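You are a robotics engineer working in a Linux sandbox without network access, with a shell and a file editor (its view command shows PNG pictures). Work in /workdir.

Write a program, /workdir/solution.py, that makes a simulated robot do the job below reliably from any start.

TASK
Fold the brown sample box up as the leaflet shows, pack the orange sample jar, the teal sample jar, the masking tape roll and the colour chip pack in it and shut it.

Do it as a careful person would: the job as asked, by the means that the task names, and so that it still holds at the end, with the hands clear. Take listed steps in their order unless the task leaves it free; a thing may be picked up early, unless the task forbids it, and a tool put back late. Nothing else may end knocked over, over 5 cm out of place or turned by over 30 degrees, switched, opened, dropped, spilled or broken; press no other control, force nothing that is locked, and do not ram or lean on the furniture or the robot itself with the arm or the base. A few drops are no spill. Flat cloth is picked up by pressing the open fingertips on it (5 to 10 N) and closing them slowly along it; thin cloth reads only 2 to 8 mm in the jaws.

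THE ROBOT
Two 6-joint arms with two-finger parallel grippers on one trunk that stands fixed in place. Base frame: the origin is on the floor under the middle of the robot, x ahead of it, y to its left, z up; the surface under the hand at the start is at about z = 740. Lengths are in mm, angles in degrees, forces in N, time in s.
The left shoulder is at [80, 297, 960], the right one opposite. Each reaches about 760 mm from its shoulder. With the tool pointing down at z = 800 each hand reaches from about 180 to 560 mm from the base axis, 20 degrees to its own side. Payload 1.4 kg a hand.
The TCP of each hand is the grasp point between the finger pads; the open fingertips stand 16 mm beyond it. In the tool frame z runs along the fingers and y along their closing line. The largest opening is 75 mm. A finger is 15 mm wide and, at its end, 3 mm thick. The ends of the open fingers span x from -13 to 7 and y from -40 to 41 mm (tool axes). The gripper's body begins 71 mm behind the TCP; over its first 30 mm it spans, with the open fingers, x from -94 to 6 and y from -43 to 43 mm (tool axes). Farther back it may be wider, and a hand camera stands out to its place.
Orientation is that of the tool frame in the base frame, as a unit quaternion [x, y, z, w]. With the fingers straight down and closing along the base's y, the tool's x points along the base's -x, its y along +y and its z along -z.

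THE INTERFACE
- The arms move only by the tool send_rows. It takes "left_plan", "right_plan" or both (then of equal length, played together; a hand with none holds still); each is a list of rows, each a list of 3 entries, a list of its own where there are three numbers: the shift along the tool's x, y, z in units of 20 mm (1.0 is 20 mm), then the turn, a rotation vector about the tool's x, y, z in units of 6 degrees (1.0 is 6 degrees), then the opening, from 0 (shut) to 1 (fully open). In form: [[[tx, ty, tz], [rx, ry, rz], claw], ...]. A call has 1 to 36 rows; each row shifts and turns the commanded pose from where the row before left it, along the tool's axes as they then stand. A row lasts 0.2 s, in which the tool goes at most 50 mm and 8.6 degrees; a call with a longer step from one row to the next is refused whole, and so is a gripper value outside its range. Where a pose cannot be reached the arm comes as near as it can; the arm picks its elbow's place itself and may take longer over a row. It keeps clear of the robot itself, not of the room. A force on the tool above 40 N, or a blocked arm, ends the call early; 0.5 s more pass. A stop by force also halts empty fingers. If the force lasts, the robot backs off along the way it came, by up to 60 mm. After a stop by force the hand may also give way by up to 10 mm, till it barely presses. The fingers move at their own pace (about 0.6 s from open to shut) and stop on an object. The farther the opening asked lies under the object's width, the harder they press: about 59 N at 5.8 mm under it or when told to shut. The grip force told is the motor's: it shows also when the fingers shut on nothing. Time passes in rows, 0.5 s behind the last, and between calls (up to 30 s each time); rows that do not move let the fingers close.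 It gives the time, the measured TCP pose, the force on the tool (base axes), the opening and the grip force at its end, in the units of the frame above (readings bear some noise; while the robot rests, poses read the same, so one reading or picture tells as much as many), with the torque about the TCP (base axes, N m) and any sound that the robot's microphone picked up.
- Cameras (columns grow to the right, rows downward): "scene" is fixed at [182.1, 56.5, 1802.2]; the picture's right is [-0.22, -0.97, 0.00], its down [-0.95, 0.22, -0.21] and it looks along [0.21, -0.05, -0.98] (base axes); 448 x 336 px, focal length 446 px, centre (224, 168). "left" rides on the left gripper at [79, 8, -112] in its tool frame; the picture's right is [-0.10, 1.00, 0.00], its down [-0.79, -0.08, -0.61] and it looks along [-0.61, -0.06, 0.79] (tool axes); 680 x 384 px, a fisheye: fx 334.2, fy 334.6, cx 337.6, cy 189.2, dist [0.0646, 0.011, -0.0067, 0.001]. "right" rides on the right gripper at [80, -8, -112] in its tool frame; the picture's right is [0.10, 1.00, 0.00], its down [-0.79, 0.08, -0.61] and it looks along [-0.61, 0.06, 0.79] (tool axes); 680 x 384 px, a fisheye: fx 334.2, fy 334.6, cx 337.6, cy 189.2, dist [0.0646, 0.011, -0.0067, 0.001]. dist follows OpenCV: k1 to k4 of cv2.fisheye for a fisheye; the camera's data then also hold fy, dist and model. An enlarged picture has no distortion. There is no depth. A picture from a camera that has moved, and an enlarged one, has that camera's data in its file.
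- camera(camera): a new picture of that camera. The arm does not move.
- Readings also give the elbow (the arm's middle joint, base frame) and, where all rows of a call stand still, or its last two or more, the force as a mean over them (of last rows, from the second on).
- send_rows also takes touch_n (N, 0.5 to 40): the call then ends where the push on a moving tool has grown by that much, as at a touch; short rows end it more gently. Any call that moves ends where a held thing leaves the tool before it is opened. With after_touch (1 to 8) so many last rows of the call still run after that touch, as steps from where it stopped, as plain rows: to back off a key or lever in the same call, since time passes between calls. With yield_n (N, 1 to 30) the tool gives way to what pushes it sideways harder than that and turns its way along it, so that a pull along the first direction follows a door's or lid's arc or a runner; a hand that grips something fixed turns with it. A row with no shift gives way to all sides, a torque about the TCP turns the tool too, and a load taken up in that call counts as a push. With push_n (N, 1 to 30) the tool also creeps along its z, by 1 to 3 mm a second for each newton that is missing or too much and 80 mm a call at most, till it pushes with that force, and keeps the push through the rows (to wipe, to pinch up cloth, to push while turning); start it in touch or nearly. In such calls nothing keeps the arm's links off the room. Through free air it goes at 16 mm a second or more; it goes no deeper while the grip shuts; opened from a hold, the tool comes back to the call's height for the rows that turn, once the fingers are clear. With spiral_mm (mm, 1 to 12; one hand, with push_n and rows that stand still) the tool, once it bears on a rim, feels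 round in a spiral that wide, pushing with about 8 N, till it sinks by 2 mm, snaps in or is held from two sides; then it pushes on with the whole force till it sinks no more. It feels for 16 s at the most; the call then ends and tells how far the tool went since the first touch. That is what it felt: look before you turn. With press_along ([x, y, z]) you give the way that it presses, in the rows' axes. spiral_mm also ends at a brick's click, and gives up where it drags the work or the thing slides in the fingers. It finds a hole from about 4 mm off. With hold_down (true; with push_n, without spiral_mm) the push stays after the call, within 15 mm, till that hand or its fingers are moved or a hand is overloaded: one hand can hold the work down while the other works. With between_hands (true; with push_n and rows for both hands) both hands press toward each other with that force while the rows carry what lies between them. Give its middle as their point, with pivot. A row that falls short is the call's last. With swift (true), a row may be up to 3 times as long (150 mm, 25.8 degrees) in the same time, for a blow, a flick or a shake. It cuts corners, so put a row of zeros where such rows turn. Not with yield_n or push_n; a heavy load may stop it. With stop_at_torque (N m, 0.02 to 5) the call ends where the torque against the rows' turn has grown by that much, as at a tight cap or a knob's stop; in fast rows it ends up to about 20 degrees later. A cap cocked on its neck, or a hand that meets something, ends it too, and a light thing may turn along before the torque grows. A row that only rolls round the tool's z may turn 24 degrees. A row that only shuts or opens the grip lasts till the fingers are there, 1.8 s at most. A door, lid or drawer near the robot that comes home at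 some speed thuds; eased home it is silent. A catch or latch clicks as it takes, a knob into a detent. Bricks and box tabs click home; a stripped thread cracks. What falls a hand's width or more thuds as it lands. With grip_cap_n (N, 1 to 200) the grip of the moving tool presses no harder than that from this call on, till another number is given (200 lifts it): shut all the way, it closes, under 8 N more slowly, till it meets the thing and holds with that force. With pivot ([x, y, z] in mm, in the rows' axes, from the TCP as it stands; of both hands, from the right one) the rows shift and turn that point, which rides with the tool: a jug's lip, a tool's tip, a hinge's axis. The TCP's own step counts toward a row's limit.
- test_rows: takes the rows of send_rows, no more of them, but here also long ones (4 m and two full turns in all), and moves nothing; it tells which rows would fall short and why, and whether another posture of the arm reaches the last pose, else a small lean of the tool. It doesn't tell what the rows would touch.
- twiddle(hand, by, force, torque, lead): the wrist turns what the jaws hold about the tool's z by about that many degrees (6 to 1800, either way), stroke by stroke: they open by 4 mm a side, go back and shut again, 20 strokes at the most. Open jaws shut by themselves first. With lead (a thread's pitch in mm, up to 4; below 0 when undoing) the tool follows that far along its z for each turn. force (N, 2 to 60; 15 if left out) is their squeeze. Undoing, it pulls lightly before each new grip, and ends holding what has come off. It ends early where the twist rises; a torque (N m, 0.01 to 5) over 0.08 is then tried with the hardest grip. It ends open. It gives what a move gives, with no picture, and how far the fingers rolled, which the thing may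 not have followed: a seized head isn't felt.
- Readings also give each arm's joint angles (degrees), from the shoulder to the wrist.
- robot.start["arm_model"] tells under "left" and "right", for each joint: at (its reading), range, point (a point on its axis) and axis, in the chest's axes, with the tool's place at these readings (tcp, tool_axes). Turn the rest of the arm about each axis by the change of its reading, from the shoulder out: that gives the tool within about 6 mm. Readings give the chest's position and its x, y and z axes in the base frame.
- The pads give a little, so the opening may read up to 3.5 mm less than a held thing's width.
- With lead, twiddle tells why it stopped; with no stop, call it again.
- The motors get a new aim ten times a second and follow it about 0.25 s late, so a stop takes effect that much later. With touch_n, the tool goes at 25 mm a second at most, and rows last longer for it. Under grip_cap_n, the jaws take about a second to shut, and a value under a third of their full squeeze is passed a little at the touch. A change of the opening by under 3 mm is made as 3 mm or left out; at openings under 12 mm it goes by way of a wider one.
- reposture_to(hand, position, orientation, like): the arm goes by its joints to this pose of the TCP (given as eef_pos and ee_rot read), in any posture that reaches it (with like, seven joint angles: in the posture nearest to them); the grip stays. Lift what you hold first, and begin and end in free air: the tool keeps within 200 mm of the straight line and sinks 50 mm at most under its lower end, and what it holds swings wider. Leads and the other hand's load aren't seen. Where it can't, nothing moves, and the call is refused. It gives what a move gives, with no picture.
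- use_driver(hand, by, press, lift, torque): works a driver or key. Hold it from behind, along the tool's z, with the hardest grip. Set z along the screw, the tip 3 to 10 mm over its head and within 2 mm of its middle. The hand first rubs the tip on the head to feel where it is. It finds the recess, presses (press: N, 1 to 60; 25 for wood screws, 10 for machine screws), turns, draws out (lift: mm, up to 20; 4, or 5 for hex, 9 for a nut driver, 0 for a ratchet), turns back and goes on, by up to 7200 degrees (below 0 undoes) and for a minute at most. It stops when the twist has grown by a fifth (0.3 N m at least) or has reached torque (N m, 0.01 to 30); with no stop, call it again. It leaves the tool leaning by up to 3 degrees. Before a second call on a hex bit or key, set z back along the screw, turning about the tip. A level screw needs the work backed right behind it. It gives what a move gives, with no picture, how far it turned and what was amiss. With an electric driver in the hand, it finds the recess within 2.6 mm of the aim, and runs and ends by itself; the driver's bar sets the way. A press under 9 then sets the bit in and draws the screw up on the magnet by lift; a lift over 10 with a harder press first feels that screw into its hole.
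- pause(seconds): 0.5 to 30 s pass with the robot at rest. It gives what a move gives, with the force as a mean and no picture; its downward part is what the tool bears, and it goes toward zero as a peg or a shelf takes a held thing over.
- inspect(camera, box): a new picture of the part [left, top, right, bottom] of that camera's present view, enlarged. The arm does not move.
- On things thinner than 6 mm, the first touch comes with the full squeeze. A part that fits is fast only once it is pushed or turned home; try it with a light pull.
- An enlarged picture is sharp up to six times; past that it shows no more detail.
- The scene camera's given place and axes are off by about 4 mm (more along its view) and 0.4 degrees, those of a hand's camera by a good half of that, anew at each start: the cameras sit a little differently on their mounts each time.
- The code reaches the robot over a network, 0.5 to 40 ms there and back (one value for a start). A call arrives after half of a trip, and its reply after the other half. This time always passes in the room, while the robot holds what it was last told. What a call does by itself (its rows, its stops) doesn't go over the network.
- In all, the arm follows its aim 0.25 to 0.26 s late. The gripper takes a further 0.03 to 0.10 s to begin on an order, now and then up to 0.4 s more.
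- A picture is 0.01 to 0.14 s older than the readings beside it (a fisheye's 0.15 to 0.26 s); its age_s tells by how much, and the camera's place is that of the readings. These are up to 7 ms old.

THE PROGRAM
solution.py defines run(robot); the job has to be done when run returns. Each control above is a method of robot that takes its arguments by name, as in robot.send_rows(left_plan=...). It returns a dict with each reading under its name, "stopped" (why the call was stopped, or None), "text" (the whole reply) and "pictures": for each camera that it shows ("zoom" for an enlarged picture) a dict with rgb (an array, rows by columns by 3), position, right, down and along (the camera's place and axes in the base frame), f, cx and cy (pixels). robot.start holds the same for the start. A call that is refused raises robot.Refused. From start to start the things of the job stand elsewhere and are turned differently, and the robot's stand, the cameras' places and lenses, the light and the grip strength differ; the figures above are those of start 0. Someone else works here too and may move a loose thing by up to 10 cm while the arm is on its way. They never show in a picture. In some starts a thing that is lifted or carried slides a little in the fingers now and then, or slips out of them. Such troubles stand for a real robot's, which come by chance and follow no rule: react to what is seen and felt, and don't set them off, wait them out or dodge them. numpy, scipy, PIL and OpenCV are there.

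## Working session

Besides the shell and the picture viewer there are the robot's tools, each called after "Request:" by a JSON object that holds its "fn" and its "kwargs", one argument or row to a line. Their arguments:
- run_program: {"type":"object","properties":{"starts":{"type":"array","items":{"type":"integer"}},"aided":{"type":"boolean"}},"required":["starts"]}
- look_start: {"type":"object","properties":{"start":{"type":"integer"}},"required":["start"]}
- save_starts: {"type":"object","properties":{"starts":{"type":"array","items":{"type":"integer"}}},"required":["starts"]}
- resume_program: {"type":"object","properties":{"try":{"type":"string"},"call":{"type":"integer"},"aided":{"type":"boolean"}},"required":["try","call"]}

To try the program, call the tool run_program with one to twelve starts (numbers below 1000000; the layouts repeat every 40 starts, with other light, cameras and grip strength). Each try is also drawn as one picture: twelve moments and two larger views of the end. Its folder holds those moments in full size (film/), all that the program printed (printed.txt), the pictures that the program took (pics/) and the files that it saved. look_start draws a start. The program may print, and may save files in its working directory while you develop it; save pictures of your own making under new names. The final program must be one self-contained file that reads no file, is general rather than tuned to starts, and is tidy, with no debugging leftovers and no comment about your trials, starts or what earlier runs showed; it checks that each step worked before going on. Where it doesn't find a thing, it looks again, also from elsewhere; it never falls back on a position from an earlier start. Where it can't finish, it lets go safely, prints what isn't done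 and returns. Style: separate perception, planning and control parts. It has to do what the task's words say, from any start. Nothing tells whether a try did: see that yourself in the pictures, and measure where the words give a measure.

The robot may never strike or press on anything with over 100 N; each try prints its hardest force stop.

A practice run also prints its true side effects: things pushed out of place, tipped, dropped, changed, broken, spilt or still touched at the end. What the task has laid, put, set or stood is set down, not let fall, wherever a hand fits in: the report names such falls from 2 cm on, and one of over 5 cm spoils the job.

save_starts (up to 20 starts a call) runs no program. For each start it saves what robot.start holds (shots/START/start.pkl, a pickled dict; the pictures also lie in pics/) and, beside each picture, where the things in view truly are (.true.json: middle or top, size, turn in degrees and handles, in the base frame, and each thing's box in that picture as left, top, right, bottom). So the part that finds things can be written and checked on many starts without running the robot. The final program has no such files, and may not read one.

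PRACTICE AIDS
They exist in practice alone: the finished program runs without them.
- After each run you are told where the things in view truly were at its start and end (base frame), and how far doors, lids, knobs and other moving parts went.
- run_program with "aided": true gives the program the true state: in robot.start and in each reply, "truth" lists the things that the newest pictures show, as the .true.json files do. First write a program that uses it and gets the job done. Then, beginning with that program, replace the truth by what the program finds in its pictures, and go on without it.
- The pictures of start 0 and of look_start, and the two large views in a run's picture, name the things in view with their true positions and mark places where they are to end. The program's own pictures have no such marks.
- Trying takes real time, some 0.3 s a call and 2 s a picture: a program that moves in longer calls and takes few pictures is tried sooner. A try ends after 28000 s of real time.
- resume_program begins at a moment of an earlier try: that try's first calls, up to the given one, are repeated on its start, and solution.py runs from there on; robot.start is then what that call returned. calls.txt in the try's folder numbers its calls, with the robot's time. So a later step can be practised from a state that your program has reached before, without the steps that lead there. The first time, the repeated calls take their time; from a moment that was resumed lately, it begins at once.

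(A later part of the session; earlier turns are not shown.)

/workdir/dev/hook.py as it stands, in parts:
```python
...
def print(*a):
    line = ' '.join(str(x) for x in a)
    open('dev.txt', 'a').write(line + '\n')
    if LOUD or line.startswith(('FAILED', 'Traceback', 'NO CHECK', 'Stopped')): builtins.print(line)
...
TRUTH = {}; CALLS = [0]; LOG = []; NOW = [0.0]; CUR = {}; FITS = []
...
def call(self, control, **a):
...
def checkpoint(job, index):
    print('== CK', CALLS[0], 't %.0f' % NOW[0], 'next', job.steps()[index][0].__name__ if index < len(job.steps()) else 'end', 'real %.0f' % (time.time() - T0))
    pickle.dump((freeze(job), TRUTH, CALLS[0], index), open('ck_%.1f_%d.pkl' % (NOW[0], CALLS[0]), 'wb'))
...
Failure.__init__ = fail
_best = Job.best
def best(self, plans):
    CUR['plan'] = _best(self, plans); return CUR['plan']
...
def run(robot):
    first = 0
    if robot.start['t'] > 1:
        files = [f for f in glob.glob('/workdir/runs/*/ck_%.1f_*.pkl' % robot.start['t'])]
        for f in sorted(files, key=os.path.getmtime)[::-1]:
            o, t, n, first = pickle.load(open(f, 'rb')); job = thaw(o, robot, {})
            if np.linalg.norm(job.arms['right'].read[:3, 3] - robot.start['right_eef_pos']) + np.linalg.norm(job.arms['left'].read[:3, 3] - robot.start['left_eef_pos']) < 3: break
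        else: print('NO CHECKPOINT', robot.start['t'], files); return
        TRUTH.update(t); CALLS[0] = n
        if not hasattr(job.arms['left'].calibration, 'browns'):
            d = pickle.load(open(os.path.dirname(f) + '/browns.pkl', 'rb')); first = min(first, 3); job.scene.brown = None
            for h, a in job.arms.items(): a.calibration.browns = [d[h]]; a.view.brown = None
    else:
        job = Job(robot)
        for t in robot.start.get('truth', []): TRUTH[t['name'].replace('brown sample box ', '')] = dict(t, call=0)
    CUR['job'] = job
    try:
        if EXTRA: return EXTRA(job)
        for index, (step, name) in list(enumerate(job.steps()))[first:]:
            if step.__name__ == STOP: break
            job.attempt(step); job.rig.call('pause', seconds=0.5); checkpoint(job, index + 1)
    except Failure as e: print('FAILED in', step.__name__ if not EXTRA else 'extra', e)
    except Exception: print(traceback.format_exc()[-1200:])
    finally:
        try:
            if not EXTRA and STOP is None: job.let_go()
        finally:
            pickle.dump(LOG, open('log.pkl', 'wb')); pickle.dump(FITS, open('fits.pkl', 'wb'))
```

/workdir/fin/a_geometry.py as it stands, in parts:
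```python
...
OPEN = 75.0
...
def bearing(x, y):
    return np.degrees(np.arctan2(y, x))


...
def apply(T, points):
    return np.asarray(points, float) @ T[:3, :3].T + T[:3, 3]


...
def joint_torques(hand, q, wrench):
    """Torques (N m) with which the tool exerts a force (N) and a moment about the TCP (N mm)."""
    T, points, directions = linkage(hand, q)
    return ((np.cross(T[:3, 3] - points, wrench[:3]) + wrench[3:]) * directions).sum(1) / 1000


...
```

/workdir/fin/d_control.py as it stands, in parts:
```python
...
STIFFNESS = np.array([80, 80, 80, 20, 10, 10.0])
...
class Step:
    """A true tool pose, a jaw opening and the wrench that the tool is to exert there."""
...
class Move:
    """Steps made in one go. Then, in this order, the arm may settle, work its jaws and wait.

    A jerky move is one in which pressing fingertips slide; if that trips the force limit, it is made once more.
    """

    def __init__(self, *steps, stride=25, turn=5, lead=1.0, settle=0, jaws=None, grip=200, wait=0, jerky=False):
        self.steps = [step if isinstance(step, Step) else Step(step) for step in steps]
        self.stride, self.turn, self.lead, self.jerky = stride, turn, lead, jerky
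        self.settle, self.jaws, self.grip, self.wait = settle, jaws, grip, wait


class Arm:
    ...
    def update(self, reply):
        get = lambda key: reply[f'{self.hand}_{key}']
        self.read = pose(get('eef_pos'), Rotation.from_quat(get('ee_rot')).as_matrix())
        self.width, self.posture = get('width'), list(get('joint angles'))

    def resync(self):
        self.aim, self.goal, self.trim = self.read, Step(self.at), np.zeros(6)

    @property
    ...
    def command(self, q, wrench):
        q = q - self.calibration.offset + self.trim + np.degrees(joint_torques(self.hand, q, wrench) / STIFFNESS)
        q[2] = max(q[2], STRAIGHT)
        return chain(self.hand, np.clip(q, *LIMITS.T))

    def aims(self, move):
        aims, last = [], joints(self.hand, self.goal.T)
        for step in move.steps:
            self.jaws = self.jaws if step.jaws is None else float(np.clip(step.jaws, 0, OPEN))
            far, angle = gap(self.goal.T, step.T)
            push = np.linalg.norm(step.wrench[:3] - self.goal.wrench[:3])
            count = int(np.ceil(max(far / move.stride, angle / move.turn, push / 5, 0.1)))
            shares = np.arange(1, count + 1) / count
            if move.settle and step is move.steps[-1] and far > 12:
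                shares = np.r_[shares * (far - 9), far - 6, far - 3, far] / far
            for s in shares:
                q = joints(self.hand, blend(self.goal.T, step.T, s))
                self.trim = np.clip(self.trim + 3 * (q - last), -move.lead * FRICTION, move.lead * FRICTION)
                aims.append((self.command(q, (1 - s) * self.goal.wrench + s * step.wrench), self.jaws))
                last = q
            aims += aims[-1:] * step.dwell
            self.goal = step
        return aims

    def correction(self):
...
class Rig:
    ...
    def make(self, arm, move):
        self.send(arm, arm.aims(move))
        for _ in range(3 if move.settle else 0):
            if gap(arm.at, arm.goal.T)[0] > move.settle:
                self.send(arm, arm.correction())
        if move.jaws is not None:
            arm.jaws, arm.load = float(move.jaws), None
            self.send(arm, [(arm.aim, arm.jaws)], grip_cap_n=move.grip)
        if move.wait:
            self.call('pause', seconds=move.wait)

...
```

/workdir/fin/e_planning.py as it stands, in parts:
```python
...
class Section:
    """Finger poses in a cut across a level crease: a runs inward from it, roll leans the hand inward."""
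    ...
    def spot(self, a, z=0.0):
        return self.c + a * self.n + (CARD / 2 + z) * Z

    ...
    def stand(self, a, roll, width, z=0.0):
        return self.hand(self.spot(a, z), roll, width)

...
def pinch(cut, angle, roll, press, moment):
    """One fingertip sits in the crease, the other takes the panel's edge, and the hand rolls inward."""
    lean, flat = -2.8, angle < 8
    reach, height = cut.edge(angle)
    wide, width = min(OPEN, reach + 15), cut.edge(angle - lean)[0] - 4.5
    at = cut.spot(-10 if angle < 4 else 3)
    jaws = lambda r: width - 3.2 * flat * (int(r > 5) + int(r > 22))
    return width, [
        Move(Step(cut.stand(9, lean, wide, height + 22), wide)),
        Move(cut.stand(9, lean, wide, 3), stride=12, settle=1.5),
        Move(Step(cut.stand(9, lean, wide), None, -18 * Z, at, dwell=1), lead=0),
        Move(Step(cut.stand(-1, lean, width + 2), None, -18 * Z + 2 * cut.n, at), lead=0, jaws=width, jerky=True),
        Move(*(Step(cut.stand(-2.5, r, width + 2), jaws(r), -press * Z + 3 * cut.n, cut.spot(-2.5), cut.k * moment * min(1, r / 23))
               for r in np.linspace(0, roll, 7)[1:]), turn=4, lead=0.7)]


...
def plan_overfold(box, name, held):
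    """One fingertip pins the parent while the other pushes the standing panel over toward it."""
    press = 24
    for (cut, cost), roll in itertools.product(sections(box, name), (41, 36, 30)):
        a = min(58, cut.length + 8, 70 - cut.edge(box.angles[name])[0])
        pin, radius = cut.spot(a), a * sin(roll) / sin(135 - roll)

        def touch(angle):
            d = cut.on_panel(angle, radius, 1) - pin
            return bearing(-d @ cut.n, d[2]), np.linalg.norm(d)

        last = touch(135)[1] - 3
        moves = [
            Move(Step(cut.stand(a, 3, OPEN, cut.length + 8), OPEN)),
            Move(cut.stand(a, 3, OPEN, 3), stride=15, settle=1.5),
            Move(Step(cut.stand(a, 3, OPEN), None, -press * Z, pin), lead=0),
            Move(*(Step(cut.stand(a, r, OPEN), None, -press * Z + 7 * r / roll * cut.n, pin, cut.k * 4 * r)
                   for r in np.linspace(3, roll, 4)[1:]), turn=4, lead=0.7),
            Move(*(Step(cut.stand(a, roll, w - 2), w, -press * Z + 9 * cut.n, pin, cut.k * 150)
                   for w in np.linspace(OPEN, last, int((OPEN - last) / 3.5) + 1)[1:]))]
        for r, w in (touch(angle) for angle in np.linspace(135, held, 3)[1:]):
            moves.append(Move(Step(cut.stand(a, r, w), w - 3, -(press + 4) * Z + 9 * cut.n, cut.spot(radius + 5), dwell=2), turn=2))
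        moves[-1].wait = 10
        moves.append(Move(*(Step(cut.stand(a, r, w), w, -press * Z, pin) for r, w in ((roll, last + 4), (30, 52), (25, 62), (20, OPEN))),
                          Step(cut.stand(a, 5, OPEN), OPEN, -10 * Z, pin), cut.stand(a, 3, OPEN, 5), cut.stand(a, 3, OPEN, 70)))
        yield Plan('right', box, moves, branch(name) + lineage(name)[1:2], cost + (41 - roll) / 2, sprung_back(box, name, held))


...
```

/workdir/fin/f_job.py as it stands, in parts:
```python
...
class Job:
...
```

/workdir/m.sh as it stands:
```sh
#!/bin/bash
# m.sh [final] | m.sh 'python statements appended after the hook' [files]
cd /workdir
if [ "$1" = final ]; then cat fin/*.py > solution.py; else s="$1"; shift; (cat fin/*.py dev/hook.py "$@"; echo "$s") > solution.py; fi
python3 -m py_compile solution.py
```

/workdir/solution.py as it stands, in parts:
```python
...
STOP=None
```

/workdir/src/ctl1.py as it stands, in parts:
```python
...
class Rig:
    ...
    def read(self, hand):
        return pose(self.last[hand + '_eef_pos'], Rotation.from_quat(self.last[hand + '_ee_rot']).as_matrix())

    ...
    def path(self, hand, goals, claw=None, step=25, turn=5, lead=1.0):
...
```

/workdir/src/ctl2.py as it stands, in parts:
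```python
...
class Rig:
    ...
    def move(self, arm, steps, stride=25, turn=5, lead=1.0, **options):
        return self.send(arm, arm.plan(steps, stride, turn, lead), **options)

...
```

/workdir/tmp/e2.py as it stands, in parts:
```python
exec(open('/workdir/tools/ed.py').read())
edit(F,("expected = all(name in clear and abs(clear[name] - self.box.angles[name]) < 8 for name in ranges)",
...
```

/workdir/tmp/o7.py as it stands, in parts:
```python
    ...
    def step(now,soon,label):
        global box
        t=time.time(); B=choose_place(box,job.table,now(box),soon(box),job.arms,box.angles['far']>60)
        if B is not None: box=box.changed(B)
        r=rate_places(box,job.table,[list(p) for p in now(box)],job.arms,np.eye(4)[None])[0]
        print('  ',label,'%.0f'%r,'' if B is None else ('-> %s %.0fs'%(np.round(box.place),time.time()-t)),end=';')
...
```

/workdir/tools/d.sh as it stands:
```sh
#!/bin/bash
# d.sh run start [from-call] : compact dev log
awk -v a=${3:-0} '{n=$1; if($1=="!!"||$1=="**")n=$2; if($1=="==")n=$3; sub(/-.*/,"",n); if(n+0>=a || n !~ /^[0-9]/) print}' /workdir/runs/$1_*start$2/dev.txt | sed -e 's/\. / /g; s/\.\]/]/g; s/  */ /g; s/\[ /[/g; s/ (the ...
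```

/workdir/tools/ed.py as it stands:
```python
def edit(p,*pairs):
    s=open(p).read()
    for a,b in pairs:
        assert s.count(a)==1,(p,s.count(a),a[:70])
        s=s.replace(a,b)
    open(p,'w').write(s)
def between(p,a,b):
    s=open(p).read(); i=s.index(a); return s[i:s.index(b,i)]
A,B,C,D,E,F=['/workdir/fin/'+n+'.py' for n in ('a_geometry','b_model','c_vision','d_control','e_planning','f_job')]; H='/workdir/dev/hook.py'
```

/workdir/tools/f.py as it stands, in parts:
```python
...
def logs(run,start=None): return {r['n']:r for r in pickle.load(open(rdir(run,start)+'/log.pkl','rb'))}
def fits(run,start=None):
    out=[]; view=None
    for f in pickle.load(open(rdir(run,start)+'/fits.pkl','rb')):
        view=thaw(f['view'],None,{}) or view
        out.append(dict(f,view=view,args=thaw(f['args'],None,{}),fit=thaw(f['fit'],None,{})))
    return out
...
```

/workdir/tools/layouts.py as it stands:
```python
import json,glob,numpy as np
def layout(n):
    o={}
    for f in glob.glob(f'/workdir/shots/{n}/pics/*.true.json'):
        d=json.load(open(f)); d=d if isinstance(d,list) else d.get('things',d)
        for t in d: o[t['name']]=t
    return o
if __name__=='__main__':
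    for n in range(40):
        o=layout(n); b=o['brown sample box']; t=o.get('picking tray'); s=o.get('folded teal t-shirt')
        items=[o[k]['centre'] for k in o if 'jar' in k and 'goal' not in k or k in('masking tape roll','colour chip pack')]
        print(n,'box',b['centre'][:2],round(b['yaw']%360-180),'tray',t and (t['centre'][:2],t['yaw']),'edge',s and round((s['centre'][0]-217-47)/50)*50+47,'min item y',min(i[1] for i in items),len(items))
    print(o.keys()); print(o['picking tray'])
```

```bash
cd /workdir && cat > tmp/cr.py <<'EOF'
exec(open('/workdir/tools/f.py').read())
import os
for d in sys.argv[1:]:
  for p in sorted(glob.glob(f'/workdir/runs/{d}_*')):
    run,st=os.path.basename(p).split('_start'); st=int(st)
    if not os.path.exists(p+'/log.pkl'): continue
    L=logs(run,'start%d'%st); F=fits(run,'start%d'%st); txt=open(p+'/dev.txt').read()
    for m in re.finditer(r'(?m)^(\d+)-(\d+) crease (.*?) room',txt):
        a,b,name=int(m[1]),int(m[2]),m[3]
        f=[f for f in F if a<f['n']<=b and f['kind']=='align'][-1]; box=f['fit'].box; th0=f['truth'][1].get(name,np.nan)
        if th0>15: continue
        nx=[g for g in F if g['n']>b]; th1=nx[0]['truth'][1].get(name,np.nan) if nx else np.nan
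        cut=Section(box,name,-238 if 'wing' in name else 0 if name in('near','far') else -15,1)
        o='%s/%2d %-9s %4.1f->%4.1f '%(run,st,name,th0,th1)
        ns=[n for n in range(f['n']+1,b+1) if L[n]['control']=='send_rows']
        def row(n):
            r=L[n]; x=r['arms']['right']; T=x['at']; inner=np.sign(T[:3,1]@cut.n); t=apply(T,[0,inner*x['width']/2,16])-cut.spot(0)
            Fo=np.array(x['force']); g=float(re.search(r'right_finger_force: ([\d.]+)',r['text'])[1])
            return t@cut.n,t[2],bearing(-T[2,2],-T[:3,2]@cut.n),x['width']-cut.length,g,Fo@cut.n,Fo[2],'stopped in' in r['text'],np.sign(T[:3,0]@cut.k),np.degrees(np.arcsin(T[:3,2]@cut.k))
        R=[row(n) for n in ns]
        i=next((i for i,r in enumerate(R) if r[2]>10 or r[7]),len(R)-1)
        o+='c%2d p%3.0f|'%R[0][8:]
        for r in R[max(i-2,0):i+1]: o+=' a%4.1f z%4.1f r%4.1f w%5.1f g%4.1f n%3.0f z%3.0f%s|'%(r[:7]+('S' if r[7] else '',))
        print(o)
EOF
python3 tmp/cr.py 065 066 067 077
```

```text
065/ 1 far        0.0->17.1 c 1 p  0| a10.8 z-1.1 r-2.8 w 14.3 g 0.1 n  3 z 16| a 2.2 z-1.6 r-3.0 w -2.7 g10.4 n -1 z 16| a 7.9 z-3.6 r40.1 w -5.9 g26.4 n  8 z 27|
065/ 1 near       1.0->21.1 c 1 p  0| a 4.6 z-2.8 r-2.1 w 14.5 g 0.1 n -1 z 13| a-4.8 z-2.8 r-2.1 w -3.0 g 8.3 n -2 z 12| a-5.2 z-0.0 r40.7 w -8.6 g13.4 n -4 z 12|
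065/ 1 inner      0.0->17.7 c-1 p -0| a 9.2 z-0.9 r-2.3 w 14.9 g 0.0 n  2 z 16| a 0.8 z-1.0 r-2.8 w -2.8 g 6.1 n  0 z 15| a 3.7 z 1.1 r38.5 w -7.6 g16.1 n -1 z 21|
065/ 2 far        0.0->18.8 c 1 p  0| a11.1 z-0.9 r-3.1 w 14.3 g 0.1 n  2 z 17| a 2.5 z-1.7 r-3.1 w -2.8 g10.1 n -3 z 15| a 4.2 z 0.5 r40.7 w -6.2 g25.5 n  2 z 19|
065/ 2 near       0.6-> 3.8 c 1 p  0| a-1.3 z-7.0 r-1.6 w 14.3 g 0.0 n -1 z 12| a-10.3 z-7.2 r-1.7 w -3.7 g 5.4 n  1 z  9| a-11.9 z-5.0 r41.7 w-11.5 g 0.1 n -4 z 11|
065/ 2 near       3.8->25.5 c 1 p  0| a-2.8 z-6.7 r-0.9 w 14.3 g 0.1 n -1 z 12| a-10.0 z-6.9 r-1.3 w -3.4 g 6.1 n -1 z 12| a-10.6 z-1.8 r41.6 w -8.7 g13.8 n -4 z 12|
065/ 2 inner     -0.0->18.5 c-1 p  0| a 9.6 z-1.3 r-1.7 w 15.1 g 0.1 n  1 z 17| a 1.4 z-1.2 r-2.2 w -2.8 g11.7 n -2 z 16| a 3.1 z 0.1 r39.0 w -7.6 g16.2 n -1 z 20|
065/30 far        0.1->18.5 c 1 p -0| a 9.2 z-0.3 r-2.6 w 14.3 g 0.1 n -2 z 18| a 0.9 z-0.9 r-2.8 w -3.1 g 8.5 n -1 z 17| a 3.7 z 1.9 r40.3 w -6.5 g21.8 n  2 z 21|
065/30 near       0.7-> 0.0 c 1 p  0| a 2.6 z-4.2 r-2.1 w 14.3 g 0.1 n  1 z 14| a-9.1 z-4.7 r-1.6 w -4.1 g 2.1 n  0 z 14| a-11.1 z-4.6 r41.8 w-12.1 g 0.1 n -3 z 10|
065/30 near       0.0-> 0.0 c 1 p  0| a 4.3 z-3.6 r-2.2 w 14.3 g 0.1 n -0 z 13| a-9.2 z-4.2 r-1.2 w -4.4 g 1.3 n  1 z 13| a-11.0 z-3.8 r42.1 w-12.3 g 0.0 n -4 z 10|
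065/30 near       0.0-> 2.8 c 1 p  0| a 1.6 z-4.1 r-1.5 w 14.3 g 0.1 n -2 z 14| a-7.4 z-4.3 r-1.6 w -3.5 g 6.7 n -1 z 12| a-10.7 z-1.6 r25.7 w-10.9 g 0.0 n  3 z  3S|
065/30 near       2.8-> 4.7 c 1 p  0| a 1.4 z-5.1 r-1.8 w 14.3 g 0.1 n -3 z 15| a-6.8 z-5.2 r-1.9 w -3.3 g 7.5 n -1 z 13| a-7.1 z-4.0 r40.9 w-11.3 g 0.1 n -3 z 13|
065/30 near       4.7-> 5.5 c 1 p  0| a-0.3 z-4.9 r-1.6 w 14.3 g 0.1 n -2 z 15| a-8.0 z-5.2 r-2.0 w -3.5 g 5.7 n -1 z 13| a-11.6 z-3.9 r42.0 w-11.5 g 0.0 n -4 z 12|
065/30 near       5.5->25.5 c 1 p  0| a-0.4 z-4.9 r-1.3 w 14.3 g 0.0 n -3 z 16| a-6.2 z-4.9 r-2.0 w -3.1 g 8.9 n -1 z 13| a-5.8 z-0.8 r41.0 w -8.1 g16.3 n -2 z 14|
065/37 far        0.0-> 3.2 c 1 p  0| a 9.0 z-0.3 r-2.8 w 14.4 g 0.0 n  0 z 16| a 0.8 z-1.3 r-3.0 w -3.3 g 7.0 n -2 z 16| a 1.0 z 0.1 r41.2 w-11.6 g 0.1 n  5 z 23|
065/37 far        3.2->18.8 c 1 p -0| a 9.6 z-0.7 r-2.5 w 15.0 g 0.2 n  2 z 17| a 1.8 z-0.8 r-2.9 w -3.3 g 9.1 n  1 z 16| a 6.3 z-1.2 r40.5 w -6.4 g24.6 n  9 z 27|
065/37 near       0.6-> 0.0 c-1 p -0| a-3.3 z-5.4 r-0.6 w 14.4 g 0.0 n -1 z  8| a-10.1 z-5.5 r-1.1 w -3.9 g 2.6 n -1 z  7| a-10.7 z-4.6 r41.4 w-12.0 g 0.1 n -4 z 10|
065/37 near       0.0-> 0.0 c 1 p  0| a 9.4 z 5.2 r-3.4 w 15.0 g 0.0 n -1 z -3| a 6.9 z 2.5 r-2.8 w 15.0 g 0.0 n -1 z  2| a-6.8 z-5.6 r-0.8 w 15.0 g 0.1 n -0 z  2S|
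065/37 near       0.0-> 2.9 c 1 p  0| a 0.1 z-5.8 r-1.4 w 14.4 g 0.0 n -3 z 11| a-7.3 z-5.9 r-1.9 w -3.6 g 4.8 n -1 z  8| a-9.8 z-4.0 r26.1 w-10.7 g 0.1 n -1 z  3S|
065/37 near       2.9->20.5 c 1 p  0| a 2.3 z-5.2 r-1.9 w 14.4 g 0.1 n -1 z 13| a-4.8 z-5.2 r-2.6 w -4.2 g 2.3 n -0 z 11| a-4.6 z-1.7 r40.4 w -7.9 g14.8 n -2 z 13|
065/37 inner      0.0->17.4 c-1 p  0| a 9.6 z-5.0 r-2.4 w 14.9 g 0.1 n -1 z 15| a 0.8 z-5.1 r-2.6 w -2.8 g10.5 n -2 z 15| a 2.0 z-2.4 r39.2 w -7.2 g19.4 n -2 z 18|
065/ 5 far        0.0->15.9 c-1 p -0| a 9.5 z-0.6 r-3.1 w 14.1 g 0.1 n  3 z 17| a-0.6 z-1.8 r-2.6 w -2.7 g10.0 n -5 z 17| a 8.5 z-2.5 r38.9 w -6.7 g19.4 n  4 z 22|
065/ 5 near       0.7-> 3.7 c 1 p  0| a-2.0 z-7.9 r-1.3 w 14.1 g 0.1 n -2 z 13| a-8.7 z-7.9 r-1.8 w -3.5 g 5.9 n -1 z 11| a-9.9 z-7.0 r41.5 w-11.9 g 0.0 n -4 z 10|
065/ 5 near       3.7-> 3.9 c 1 p -0| a 3.2 z 0.9 r-2.1 w 14.9 g 0.0 n  1 z  2| a 8.8 z 3.1 r-3.2 w 14.9 g 0.5 n  0 z -3| a 0.7 z-5.3 r-1.6 w 14.9 g 0.0 n -1 z  2S|
065/ 5 near       3.9-> 4.7 c 1 p  0| a-1.4 z-6.2 r-1.4 w 14.9 g 0.0 n -1 z 14| a-7.6 z-6.3 r-2.2 w -3.9 g 5.9 n -1 z 14| a-8.8 z-5.3 r41.3 w-11.9 g 0.0 n -4 z 10|
065/ 5 near       4.7->24.4 c 1 p -0| a-0.3 z-6.6 r-1.3 w 14.9 g 0.1 n -2 z 14| a-7.8 z-6.6 r-1.7 w -3.5 g 7.4 n -2 z 14| a-7.2 z-3.6 r40.9 w -7.9 g14.9 n -4 z 12|
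065/ 5 inner     -0.0->17.1 c-1 p  1| a 8.2 z-3.7 r-2.2 w 15.0 g 0.1 n -1 z 16| a 0.3 z-4.0 r-2.5 w -3.4 g 8.8 n -1 z 15| a 3.4 z-1.0 r38.8 w -8.2 g15.5 n -1 z 18|
065/ 8 far        0.0->18.0 c 1 p -0| a11.6 z 2.2 r-2.9 w 14.3 g 0.1 n  2 z 20| a 2.6 z 1.4 r-2.9 w -3.0 g11.3 n -1 z 19| a 0.7 z 0.5 r42.2 w -6.7 g27.8 n  6 z 25|
065/ 8 near       0.6-> 3.2 c 1 p  0| a 1.4 z-4.4 r-1.9 w 14.3 g 0.0 n -3 z 15| a-8.2 z-4.7 r-1.8 w -3.5 g 7.2 n -3 z 13| a-9.2 z-3.9 r41.1 w-11.7 g 0.0 n -4 z 10|
065/ 8 near       3.2-> 4.5 c 1 p  0| a-2.2 z-5.0 r-1.3 w 15.0 g 0.2 n -4 z 13| a-7.1 z-5.0 r-2.1 w -3.7 g 6.2 n -2 z 11| a-8.4 z-4.4 r41.4 w-11.3 g 0.0 n -4 z 11|
065/ 8 near       4.5->24.9 c 1 p -0| a-1.2 z-5.1 r-1.6 w 14.5 g 0.1 n -2 z 14| a-7.5 z-5.5 r-2.0 w -3.3 g 7.7 n -1 z 12| a-7.7 z-1.6 r41.1 w -8.5 g14.9 n -3 z 13|
065/ 8 inner     -0.0->18.3 c-1 p  0| a10.0 z-2.4 r-2.3 w 15.2 g 0.0 n -1 z 15| a 1.1 z-2.5 r-2.7 w -3.0 g11.3 n  0 z 16| a 2.6 z 0.8 r39.2 w -7.8 g17.3 n -2 z 20|
067/ 1 far        0.0-> 2.9 c 1 p  0| a10.2 z-2.7 r-3.1 w 14.3 g 0.2 n  2 z 16| a-1.1 z-3.5 r-2.5 w -3.3 g 7.0 n -4 z 16| a 0.6 z-2.8 r40.8 w-12.2 g 0.0 n  3 z 21|
067/ 1 far        2.9->16.9 c 1 p  0| a10.1 z-2.9 r-2.9 w 14.3 g 0.0 n  2 z 16| a-0.1 z-3.8 r-2.7 w -3.2 g 7.8 n  1 z 16| a 1.9 z-0.4 r41.1 w -8.1 g15.8 n  5 z 25|
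067/17 far       -0.0->17.8 c-1 p -0| a10.8 z-1.5 r-3.4 w 14.1 g 0.0 n -1 z 18| a 0.4 z-2.8 r-2.9 w -2.6 g12.3 n  3 z 16| a 2.0 z 0.5 r41.0 w -7.5 g22.6 n  3 z 19|
067/17 near       0.9-> 0.8 c 1 p -1| a 3.2 z-1.4 r-2.3 w 14.1 g 0.1 n -1 z 20| a 3.9 z-0.8 r-2.5 w 14.1 g 0.1 n  0 z 18| a-4.5 z-0.2 r-2.5 w -3.7 g 5.4 n -0 z  4S|
067/17 near       0.8-> 4.1 c 1 p -0| a 3.6 z-1.3 r-2.3 w 14.9 g 0.1 n -3 z 19| a-4.7 z-1.5 r-2.7 w -4.1 g 5.2 n -2 z 17| a-9.2 z 0.0 r41.7 w-11.7 g 0.0 n -3 z 12|
067/17 near       4.1-> 4.1 c 1 p -0| a 9.2 z23.0 r-2.6 w 15.3 g 0.2 n -2 z  2| a 3.7 z 0.2 r-1.6 w 15.3 g 0.0 n -0 z  0S|
067/17 near       4.1-> 6.4 c 1 p -0| a 4.1 z-1.3 r-2.3 w 15.3 g 0.1 n -1 z 18| a-5.1 z-1.6 r-2.4 w -3.0 g10.7 n -2 z 17| a-9.2 z-0.1 r41.4 w-11.7 g 0.0 n -3 z 13|
067/17 near       6.4->11.1 c 1 p -0| a 4.0 z-1.5 r-2.2 w 14.1 g 0.0 n -2 z 18| a-4.2 z-1.6 r-2.5 w -3.0 g10.9 n -1 z 16| a-3.4 z-0.1 r40.5 w-12.5 g 0.1 n -1 z 14|
067/17 near      11.1->12.4 c 1 p -0| a 3.3 z-2.1 r-1.6 w 14.1 g 0.0 n -2 z 21| a 4.3 z-1.5 r-1.9 w 14.1 g 0.1 n -2 z 18| a-2.3 z-0.5 r-2.6 w -4.5 g 6.6 n -0 z  4S|
067/17 inner     -0.0->18.3 c-1 p  0| a 9.8 z-2.5 r-2.3 w 15.1 g 0.0 n  1 z 17| a 0.6 z-2.7 r-2.6 w -3.2 g12.0 n  0 z 17| a 2.7 z 0.2 r39.4 w -8.5 g16.2 n -1 z 19|
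067/ 2 far        0.0->18.7 c 1 p -0| a 8.7 z-3.3 r-3.4 w 14.3 g 0.0 n  5 z 16| a-1.6 z-4.4 r-3.2 w -2.8 g10.0 n -4 z 17| a 1.7 z-1.9 r39.9 w -6.5 g25.8 n  1 z 20|
067/ 2 near       0.8->21.5 c 1 p -0| a 6.9 z-0.8 r-2.7 w 14.3 g 0.1 n -3 z 17| a 0.2 z-0.8 r-3.1 w -3.1 g 8.7 n -1 z 14| a 0.7 z 3.0 r40.3 w -7.0 g21.0 n -2 z 16|
067/ 2 inner     -0.0->17.8 c-1 p  0| a 9.5 z-1.6 r-1.8 w 15.1 g 0.1 n  0 z 16| a-0.2 z-1.7 r-2.1 w -3.1 g 8.6 n -1 z 16| a 2.5 z 0.1 r39.4 w -6.7 g20.4 n -1 z 18|
067/37 far        0.0->17.0 c 1 p -0| a 9.5 z-2.4 r-2.8 w 14.4 g 0.0 n  1 z 17| a 0.2 z-2.8 r-2.8 w -3.0 g 8.8 n -2 z 16| a 3.2 z-0.7 r41.5 w -7.0 g20.1 n  7 z 25|
067/37 near       0.7-> 4.0 c 1 p -0| a 1.9 z-2.2 r-1.9 w 14.4 g 0.1 n -0 z 13| a-3.8 z-2.7 r-2.7 w -3.6 g 5.9 n  0 z 11| a-7.3 z-0.0 r27.4 w-11.0 g 0.0 n  3 z  3S|
067/37 near       4.0-> 5.4 c 1 p -0| a 5.3 z-2.6 r-2.0 w 15.3 g 0.0 n -1 z 14| a-1.8 z-2.7 r-2.7 w -3.6 g 6.6 n -0 z 11| a-6.8 z-1.9 r41.1 w-12.0 g 0.1 n -3 z 13|
067/37 near       5.4->25.1 c 1 p -0| a 1.4 z-2.9 r-1.6 w 14.4 g 0.0 n -1 z 16| a-3.2 z-3.0 r-2.5 w -3.0 g 8.5 n -0 z 12| a-3.1 z 0.8 r40.9 w -8.2 g14.7 n -2 z 14|
067/37 inner     -0.0->18.8 c-1 p -1| a12.1 z-4.0 r-2.8 w 15.2 g 0.1 n  1 z 14| a 2.4 z-4.5 r-2.8 w -2.8 g10.4 n -2 z 14| a 4.0 z-1.7 r38.8 w -7.5 g18.2 n -1 z 20|
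067/ 5 far        0.0->16.1 c-1 p -0| a 9.6 z-2.8 r-3.0 w 14.1 g 0.0 n  3 z 18| a-1.4 z-3.1 r-2.6 w -2.7 g11.1 n  3 z 16| a 7.7 z-4.0 r39.0 w -6.3 g22.3 n  4 z 22|
067/ 5 near       0.7->-1.6 c 1 p  0| a 6.7 z-1.4 r-2.8 w 14.1 g 0.0 n -2 z 15| a 0.3 z-1.5 r-3.4 w -3.1 g 6.2 n -3 z 14| a-20.0 z-6.2 r43.9 w-11.9 g 0.2 n -6 z  8|
067/ 5 near      -1.6->-1.6 c 1 p -0| a 3.1 z-4.3 r-2.0 w 14.9 g 0.0 n -3 z 12| a-2.4 z-5.7 r-3.0 w -4.7 g 0.2 n -0 z  8| a-15.8 z-6.2 r42.9 w-11.9 g 0.1 n -5 z  9|
067/ 5 near      -1.6->-1.5 c 1 p -1| a-11.8 z-15.3 r 1.1 w 15.3 g 0.2 n  1 z  1| a-21.6 z-15.1 r 1.1 w -4.7 g 0.1 n  2 z  1| a-3.0 z-10.2 r40.0 w-11.1 g 0.0 n -4 z  9|
067/ 5 near      -1.5->-1.5 c 1 p -0| a-14.2 z-14.4 r 1.3 w 14.5 g 0.1 n  1 z  1| a-22.5 z-14.1 r 1.1 w -4.7 g 0.1 n  1 z  1| a 2.4 z-13.4 r38.8 w-11.1 g 0.1 n -4 z  8|
067/ 5 near      -1.5->-1.5 c-1 p -0| a-13.7 z-15.0 r 2.0 w 14.5 g 0.0 n -1 z  2| a-21.0 z-14.5 r 1.6 w -4.7 g 0.1 n -1 z  2| a 5.5 z-13.1 r38.2 w-11.1 g 0.0 n -3 z  9|
067/ 5 near      -1.5->-1.5 c-1 p  0| a-11.6 z-13.1 r 1.9 w 14.5 g 0.1 n -1 z  1| a-20.4 z-13.0 r 1.9 w -4.7 g 0.1 n -2 z  1| a13.4 z-17.1 r36.4 w-11.1 g 0.1 n -4 z  8|
067/ 5 near      -1.5->-1.5 c-1 p  0| a-9.2 z-12.5 r 1.6 w 14.9 g 0.1 n -1 z  2| a-19.0 z-12.2 r 1.4 w -4.7 g 0.0 n -0 z  2| a17.7 z-18.2 r35.6 w-11.1 g 0.0 n -4 z  6|
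067/ 8 far        0.0->17.6 c 1 p -0| a 9.7 z-0.8 r-2.9 w 14.3 g 0.1 n  5 z 17| a-0.0 z-1.5 r-2.7 w -2.7 g11.5 n -2 z 17| a 4.9 z-2.4 r41.2 w -6.3 g28.9 n  7 z 28|
067/ 8 near       0.7->18.7 c 1 p  0| a 5.7 z-1.0 r-2.3 w 14.3 g 0.1 n -2 z 19| a-2.7 z-1.1 r-2.6 w -2.7 g11.6 n -2 z 16| a-4.0 z 2.5 r41.4 w -8.5 g14.8 n -3 z 14|
067/ 8 inner      0.0->16.2 c-1 p -1| a11.3 z-0.9 r-2.3 w 15.0 g 0.0 n -1 z 16| a 2.7 z-1.0 r-2.7 w -2.3 g10.1 n -0 z 15| a 4.2 z 2.3 r39.5 w -8.8 g16.3 n -0 z 24|
077/ 2 far wing   0.3-> 0.0 c 1 p -1| a10.7 z-3.1 r-3.3 w 14.8 g 0.0 n  2 z 16| a 1.5 z-3.6 r-3.1 w -2.5 g 9.7 n  2 z 16| a 2.3 z-3.3 r40.7 w-11.8 g 0.2 n  2 z 17|
```

```bash
cd /workdir && python3 - <<'EOF'
exec(open('tools/ed.py').read())
edit(D, ("""    A jerky move is one in which pressing fingertips slide; if that trips the force limit, it is made once more.
    \"\"\"

    def __init__(self, *steps, stride=25, turn=5, lead=1.0, settle=0, jaws=None, grip=200, wait=0, jerky=False):
        self.steps = [step if isinstance(step, Step) else Step(step) for step in steps]
        self.stride, self.turn, self.lead, self.jerky = stride, turn, lead, jerky
""", """    A gauged move compares the force felt with the one meant, and makes up for the arm's give till it stops pressing.
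    A jerky move is one in which pressing fingertips slide; if that trips the force limit, it is made once more.
    \"\"\"

    def __init__(self, *steps, stride=25, turn=5, lead=1.0, settle=0, jaws=None, grip=200, wait=0, gauged=False, jerky=False):
        self.steps = [step if isinstance(step, Step) else Step(step) for step in steps]
        self.stride, self.turn, self.lead, self.gauged, self.jerky = stride, turn, lead, gauged, jerky
"""),
("""        self.width, self.posture = get('width'), list(get('joint angles'))
""", """        self.width, self.force, self.posture = get('width'), np.array(get('ft_force')), list(get('joint angles'))
"""),
("""        self.aim, self.goal, self.trim = self.read, Step(self.at), np.zeros(6)
""", """        self.aim, self.goal, self.trim, self.gain = self.read, Step(self.at), np.zeros(6), 1.0
"""),
("np.degrees(joint_torques(self.hand, q, wrench) / STIFFNESS)", "np.degrees(joint_torques(self.hand, q, self.gain * wrench) / STIFFNESS)"),
("""            self.goal = step
        return aims
""", """            self.goal, self.gain = step, self.gain if step.wrench.any() else 1.0
        return aims
"""),
("""        if move.jaws is not None:
            arm.jaws, arm.load""", """        if move.gauged:
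            meant = arm.goal.wrench[:3]
            arm.gain = np.clip(arm.gain * (meant @ meant) / max(-arm.force @ meant, 1), 0.9, 1.5)
        if move.jaws is not None:
            arm.jaws, arm.load"""))
edit(E, ("Move(Step(cut.stand(9, lean, wide), None, -18 * Z, at, dwell=1), lead=0),\n        Move(Step(cut.stand(-1, lean, width + 2), None, -18 * Z + 2 * cut.n, at)",
 "Move(Step(cut.stand(9, lean, wide), None, -19 * Z, at, dwell=1), lead=0, gauged=True),\n        Move(Step(cut.stand(-1, lean, width + 2), None, -19 * Z + 2 * cut.n, at)"))
edit(H, ("        TRUTH.update(t); CALLS[0] = n\n", "        TRUTH.update(t); CALLS[0] = n\n        for a in job.arms.values(): a.__dict__.setdefault('gain', 1.0)\n"))
EOF
./m.sh "STOP=None"
```

```text
(no output)
```

Request:
{"fn": "resume_program", "kwargs": {
  "try": "077_start2",
  "call": 453,
  "aided": true
}}

```text
start 2: the program ran to its end; ended at 2086 s after 566 calls; force stops 0; side effects: none; picture: runs/078_start2/film.png
truly, at the start (base frame, mm): brown sample box middle [454.0, -108.0, 741.0], turned 174.0 degrees; orange sample jar middle [427.0, 251.0, 759.0], turned -94.0 degrees; brown sample box inside top [453.0, -110.0, 743.0], turned 174.0 degrees; teal sample jar middle [422.0, 175.0, 759.0], turned -94.0 degrees; masking tape roll middle [517.0, 242.0, 753.0], turned 176.0 degrees; colour chip pack middle [512.0, 167.0, 753.0], turned -94.0 degrees; brown sample box right side middle [336.0, -95.0, 741.0], turned to 0.0 degrees (shut 90.0, open 0.0); brown sample box right front ear middle [348.0, 16.0, 741.0], turned to -0.0 degrees (shut 90.0, open 0.0); brown sample box right back ear middle [324.0, -207.0, 741.0], turned to 0.0 degrees (shut 90.0, open 0.0); picking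 tray middle [473.0, 209.0, 747.0], turned -94.0 degrees; brown sample box front wall middle [466.0, 5.0, 741.0], turned to -0.0 degrees (shut 90.0, open 0.0); brown sample box wall top middle [469.0, 34.0, 741.0], turned to -0.0 degrees (shut 90.0, open 0.0); brown sample box inner wall middle [472.0, 64.0, 741.0], turned to -0.0 degrees (shut 90.0, open 0.0); brown sample box back wall middle [442.0, -221.0, 741.0], turned to -0.0 degrees (shut 90.0, open 0.0); brown sample box right lid wing middle [323.0, -320.0, 741.0], turned to 0.0 degrees (shut 90.0, open 0.0); folded teal t-shirt middle [514.0, 478.0, 792.0], turned -90.0 degrees
truly, at the end (base frame, mm): brown sample box middle [521.0, -57.0, 741.0], turned 149.0 degrees; orange sample jar middle [427.0, 251.0, 759.0], turned -94.0 degrees; brown sample box inside top [521.0, -58.0, 743.0], turned 149.0 degrees; teal sample jar middle [422.0, 175.0, 759.0], turned -94.0 degrees; masking tape roll middle [517.0, 242.0, 753.0], turned 176.0 degrees; colour chip pack middle [512.0, 167.0, 753.0], turned -94.0 degrees; mini roller sleeve middle [367.0, -621.0, 770.0], turned 180.0 degrees; stencil brush middle [367.0, -679.0, 781.0], turned 180.0 degrees; folded teal t-shirt middle [514.0, 478.0, 792.0], turned -90.0 degrees; sanding block middle [457.0, -575.0, 758.0], turned -90.0 degrees; folded teal t-shirt middle [527.0, 477.0, 771.0], turned -89.0 degrees; brown sample box lid flap middle [355.0, -335.0, 742.0], turned to 0.8 degrees (shut 90.0, open 0.0); folded teal t-shirt middle [518.0, 480.0, 750.0], turned -91.0 degrees; pink tape roll middle [367.0, -746.0, 749.0], turned 180.0 degrees; picking tray middle [473.0, 209.0, 747.0], turned -94.0 degrees; brown sample box left lid wing middle [481.0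, -294.0, 762.0], turned to 88.5 degrees (shut 90.0, open 0.0)
truly, parts that move: brown sample box right side turns from 90 (shut) to 0 (open) degrees: 0 at the start, 0 to 91.5 on the way, 91.4 at the end; brown sample box right front ear turns from 90 (shut) to 0 (open) degrees: -0 at the start, -0 to 89.6 on the way, 89.6 at the end; brown sample box right back ear turns from 90 (shut) to 0 (open) degrees: 0 at the start, 0 to 86.9 on the way, 86.4 at the end; brown sample box front wall turns from 90 (shut) to 0 (open) degrees: -0 at the start, -0 to 89.8 on the way, 89.5 at the end; brown sample box wall top turns from 90 (shut) to 0 (open) degrees: -0 at the start, -0 to 90.4 on the way, 90.2 at the end; brown sample box inner wall turns from 90 (shut) to 0 (open) degrees: -0 at the start, -0 to 102.4 on the way, 89 at the end; brown sample box back wall turns from 90 (shut) to 0 (open) degrees: -0 at the start, -0.4 to 1 on the way, -0 at the end; brown sample box right lid wing turns from 90 (shut) to 0 (open) degrees: 0 at the start, 0 to 131.8 on the way, 40.4 at the end
FAILED in fold_wings the near wing panel would not stay up
```

```bash
cd /workdir && W=190 tools/d.sh 078 2; python3 tmp/cr.py 078
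```

```text
453-463 carry [410 -160 5] room 13 cost 0 al 0.90/156 [0.3 1 -1.7 0.1] 
466 see 0.96 [412 -160 5] err [-2 -3 -1] near 90/90 far 90/89
466-480 crease far wing room 18 cost 0 al 0.97/93 [-1.8 -4.3 0 0.1] 
483 see 0.95 [412 -159 5] err [-2 -2 -0] fw 4/4
486 see+ 0.97 [411 -164 5] err [-3 -7 -0] fw 4/4
486-500 crease far wing room 18 cost 0 al 0.96/98 [-1.6 0.3 -0.3 0.5] 
503 see 0.94 [415 -161 5] err [-2 -2 -0] fw 18/18
503-520 stand far wing 149 room 17 cost 0 al 0.98/98 [-2.7 -4.9 -0.3 0.3] 
523 see 0.90 [423 -172 5] err [-3 -5 -0] fw 90/89
523-532 carry [420 -140 0] room 42 cost 0 al 0.94/129 [1.6 3.3 -1.3 -0.4] 
535 see 0.91 [423 -141 -1] err [-1 -2 -1] near 90/90 far 90/89
535-547 crease near wing room 11 cost 0 al 0.95/97 [-3.5 -3.4 -2.6 0.3] 
550 see 0.98 [421 -142 -0] err [-5 -4 1] nw 21/22
550-566 stand near wing 149 room 19 cost 7 al 0.96/82 [0.8 -3.8 -3.1 -0.3] 
569 see 0.97 [415 -139 -1] err [-2 -3 0] nw 69/71
569-578 carry [410 -140 -5] room 42 cost 0 al 0.95/128 [-1.3 4.1 -0.6 -0.3] 
581 see 0.94 [410 -140 -6] err [-2 -2 -1] near 91/90 far 90/89
581-594 overfold near wing 149 room 13 cost 2 al 0.91/107 [-2.7 -3.8 -1.9 0.5] 
597 see 0.87 [408 -142 -5] err [-4 -5 -0] nw 37/38
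600 see+ 0.95 [411 -138 -6] err [-1 -1 -1] nw 37/38
600-611 carry [420 -140 0] room 41 cost 0 al 0.94/128 [-1.5 0.4 -1 -0.4] 
614 see 0.93 [420 -143 -1] err [-1 -2 -1] near 90/90 far 90/89
614-633 stand near wing 155 room 22 cost 8 al 0.93/102 [-1.9 -5.3 -3.7 0.2] 
636 see 0.96 [413 -141 0] err [-2 -4 0] nw 68/69
636-645 carry [410 -140 -5] room 41 cost 0 al 0.95/128 [-1.3 4.3 -0.7 -0.3] 
648 see 0.93 [410 -140 -6] err [-1 -2 -1] near 90/90 far 90/89
648-661 overfold near wing 155 room 13 cost 2 al 0.88/107 [-2.3 -4.5 -2.2 0.4] 
664 see 0.88 [407 -142 -5] err [-4 -5 -0] nw 36/38
667 see+ 0.97 [410 -139 -6] err [-1 -2 -1] nw 37/38
667-678 carry [420 -140 0] room 41 cost 0 al 0.94/129 [-1.3 0.5 -1.2 -0.4] 
681 see 0.91 [419 -142 -1] err [-1 -2 -0] near 90/90 far 90/89
681-698 stand near wing 161 room 22 cost 8 al 0.93/102 [-1.9 -5.8 -3.7 0.3] 
701 see 0.97 [412 -143 -0] err [-2 -4 -0] nw 67/69
701-716 carry [500 -50 -30] room 15 cost 4 al 0.95/193 [-0.6 1.2 -0.2 0.2] 
719 see 0.97 [498 -54 -30] err [-2 -5 -0] near 94/90 far 88/89
719-731 overfold near wing 161 room 12 cost 0 al 0.83/104 [-2.6 1.8 -1.1 0 ] 
734 see 0.90 [501 -52 -30] err [-1 -1 -0] nw 37/36
737 see+ 0.95 [502 -54 -30] err [0 -3 -0] nw 33/36
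737-751 carry [530 -50 -30] room 36 cost 3 al 0.90/101 [-6.1 3.3 1.7 0.1] 
754 see 0.93 [527 -45 -30] err [-4 -5 -0] near 95/92 far 89/89
754-769 stand near wing 167 room 27 cost 9 al 0.96/112 [-1.6 3 -0.4 0.3] 
772 see 0.91 [523 -40 -30] err [-1 -1 -0] nw 67/68
772-784 carry [500 -50 -30] room 35 cost 3 al 0.93/98 [-3.5 3.2 2 -0.3] 
787 see 0.95 [500 -53 -31] err [-4 -5 -0] near 95/92 far 88/89
787-799 overfold near wing 167 room 13 cost 0 al 0.86/104 [-0.8 2.5 -0.8 0 ] 
802 see 0.90 [505 -52 -32] err [-1 -1 -0] nw 38/38
805 see+ 0.90 [504 -53 -32] err [-2 -2 -0] nw 38/38
805 RAISED the near wing panel would not stay up
809 see 0.94 [503 -54 -32] err [-3 -3 -0] front 90/90 inner 180/179? back -0/-0 lid 0/0 flap 1/0 far 88/89 fw 87/89 ffe 90/90? fbe 87/86 near 94/91 nw 46/38 nfe 90/90? nbe 87/86
809-822 overfold near wing 149 room 16 cost 0 al 0.84/92 [-1.4 0.1 -1.4 -0.5] 
825 see 0.90 [507 -55 -32] err [-1 -1 -0] nw 38/38
828 see+ 0.91 [505 -56 -32] err [-3 -2 -0] nw 38/38
828-841 carry [520 -50 -30] room 12 cost 1 al 0.91/162 [-2.1 2 0.3 0 ] 
844 see 0.97 [521 -51 -30] err [-2 -5 0] near 94/92 far 88/89
844-859 stand near wing 155 room 12 cost 6 al 0.97/116 [-2.6 2.3 -0.7 -0 ] 
862 see 0.90 [515 -47 -30] err [-1 -1 -0] nw 75/77
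862-877 overfold near wing 155 room 15 cost 2 al 0.91/104 [0.3 -3.2 -0.7 -0.3] 
880 see 0.90 [517 -49 -30] err [-1 -1 -0] nw 41/40
883 see+ 0.91 [518 -52 -31] err [-0 -4 -1] nw 39/40
883-898 stand near wing 161 room 13 cost 7 al 0.95/127 [-4 0.6 -0.9 0.3] 
901 see 0.91 [510 -49 -30] err [-2 -2 -0] nw 76/78
901-914 overfold near wing 161 room 10 cost 0 al 0.91/103 [0.5 -3 -0.8 -0.3] 
917 see 0.91 [513 -52 -31] err [-1 -2 -1] nw 40/40
920 see+ 0.91 [512 -52 -31] err [-2 -2 -1] nw 41/40
920-935 carry [520 -50 -30] room 12 cost 1 al 0.90/170 [-2.4 2.6 1.2 0.1] 
938 see 0.96 [521 -51 -30] err [-2 -5 0] near 94/92 far 88/89
938-954 stand near wing 167 room 12 cost 8 al 0.96/129 [-2.5 1.7 -0.8 0 ] 
957 see 0.93 [518 -48 -30] err [-1 -1 -0] nw 76/78
957-972 overfold near wing 167 room 15 cost 2 al 0.93/104 [0.6 -3.1 -0.7 -0.3] 
975 see 0.95 [522 -54 -31] err [-1 -2 -1] nw 40/40
978 see+ 0.90 [523 -57 -31] err [-0 -5 -1] nw 40/40
978-994 stand near wing 173 room 12 cost 8 al 0.95/129 [-4.1 0.2 -0.9 0.3] 
997 see 0.90 [517 -53 -31] err [-1 -1 -1] nw 76/78
997-1012 overfold near wing 173 room 15 cost 2 al 0.93/104 [-0 -3.3 -0.7 -0.3] 
1015 see 0.91 [520 -58 -31] err [-1 -1 -0] nw 41/40
1018 see+ 0.95 [520 -59 -31] err [-1 -2 -0] nw 42/40
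1018 RAISED the near wing panel would not stay up
FAILED in fold_wings the near wing panel would not stay up
078/ 2 far wing   0.3-> 3.6 c 1 p -1| a12.0 z-3.4 r-3.4 w 14.8 g 0.1 n  1 z 18| a 1.5 z-3.9 r-3.2 w -2.5 g 9.7 n -1 z 19| a 0.9 z-4.0 r40.6 w-12.3 g 0.0 n  3 z 20|
078/ 2 far wing   3.6->17.7 c 1 p -1| a11.1 z-3.5 r-3.3 w 14.5 g 0.0 n  1 z 19| a 1.2 z-4.0 r-3.1 w -2.3 g12.2 n -3 z 18| a 4.1 z-2.5 r40.6 w -6.2 g26.1 n  3 z 21|
078/ 2 near wing  1.0->21.7 c-1 p  1| a 8.2 z-1.4 r-2.7 w 14.8 g 0.1 n -4 z 17| a 1.2 z-1.5 r-3.0 w -2.5 g 8.9 n -2 z 15| a 1.2 z 2.9 r40.3 w -7.3 g17.4 n -1 z 15|
```

```bash
cd /workdir && python3 - <<'EOF'
exec(open('tools/ed.py').read())
edit(E, ("""        last = touch(135)[1] - 3
        moves = [""", """        def rolled(w):
            \"\"\"No farther than keeps the outer fingertip on the panel.\"\"\"
            return min(roll, np.degrees(np.arccos((a * a + w * w - (cut.length - 7) ** 2) / (2 * a * w))))

        last = touch(135)[1] - 3
        moves = ["""),
("for r in np.linspace(3, roll, 4)[1:]), turn=4, lead=0.7),\n            Move(*(Step(cut.stand(a, roll, w - 2), w,", "for r in np.linspace(3, rolled(OPEN), 4)[1:]), turn=4, lead=0.7),\n            Move(*(Step(cut.stand(a, rolled(w), w - 2), w,"),
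("for r, w in ((roll, last + 4), (30, 52), (25, 62), (20, OPEN)))", "for r, w in ((roll, last + 4), (30, 52), (25, 62), (18, OPEN)))"),
("Move(Step(cut.stand(a, 3, OPEN), None, -press * Z, pin), lead=0),", "Move(Step(cut.stand(a, 3, OPEN), None, -press * Z, pin), lead=0),"))
edit(H, ("_best = Job.best\n", """_stand = Job.stand
def stand(self, forecast, name, *a):
    n = CALLS[0]; _stand(self, forecast, name, *a)
    if CALLS[0] > n and 'index' in CUR: self.rig.call('pause', seconds=0.5); checkpoint(self, CUR['index'])
Job.stand = stand
_best = Job.best
"""), ("            if step.__name__ == STOP: break\n", "            if step.__name__ == STOP: break\n            CUR['index'] = index\n"))
EOF
./m.sh "STOP=None"
```

```text
(no output)
```

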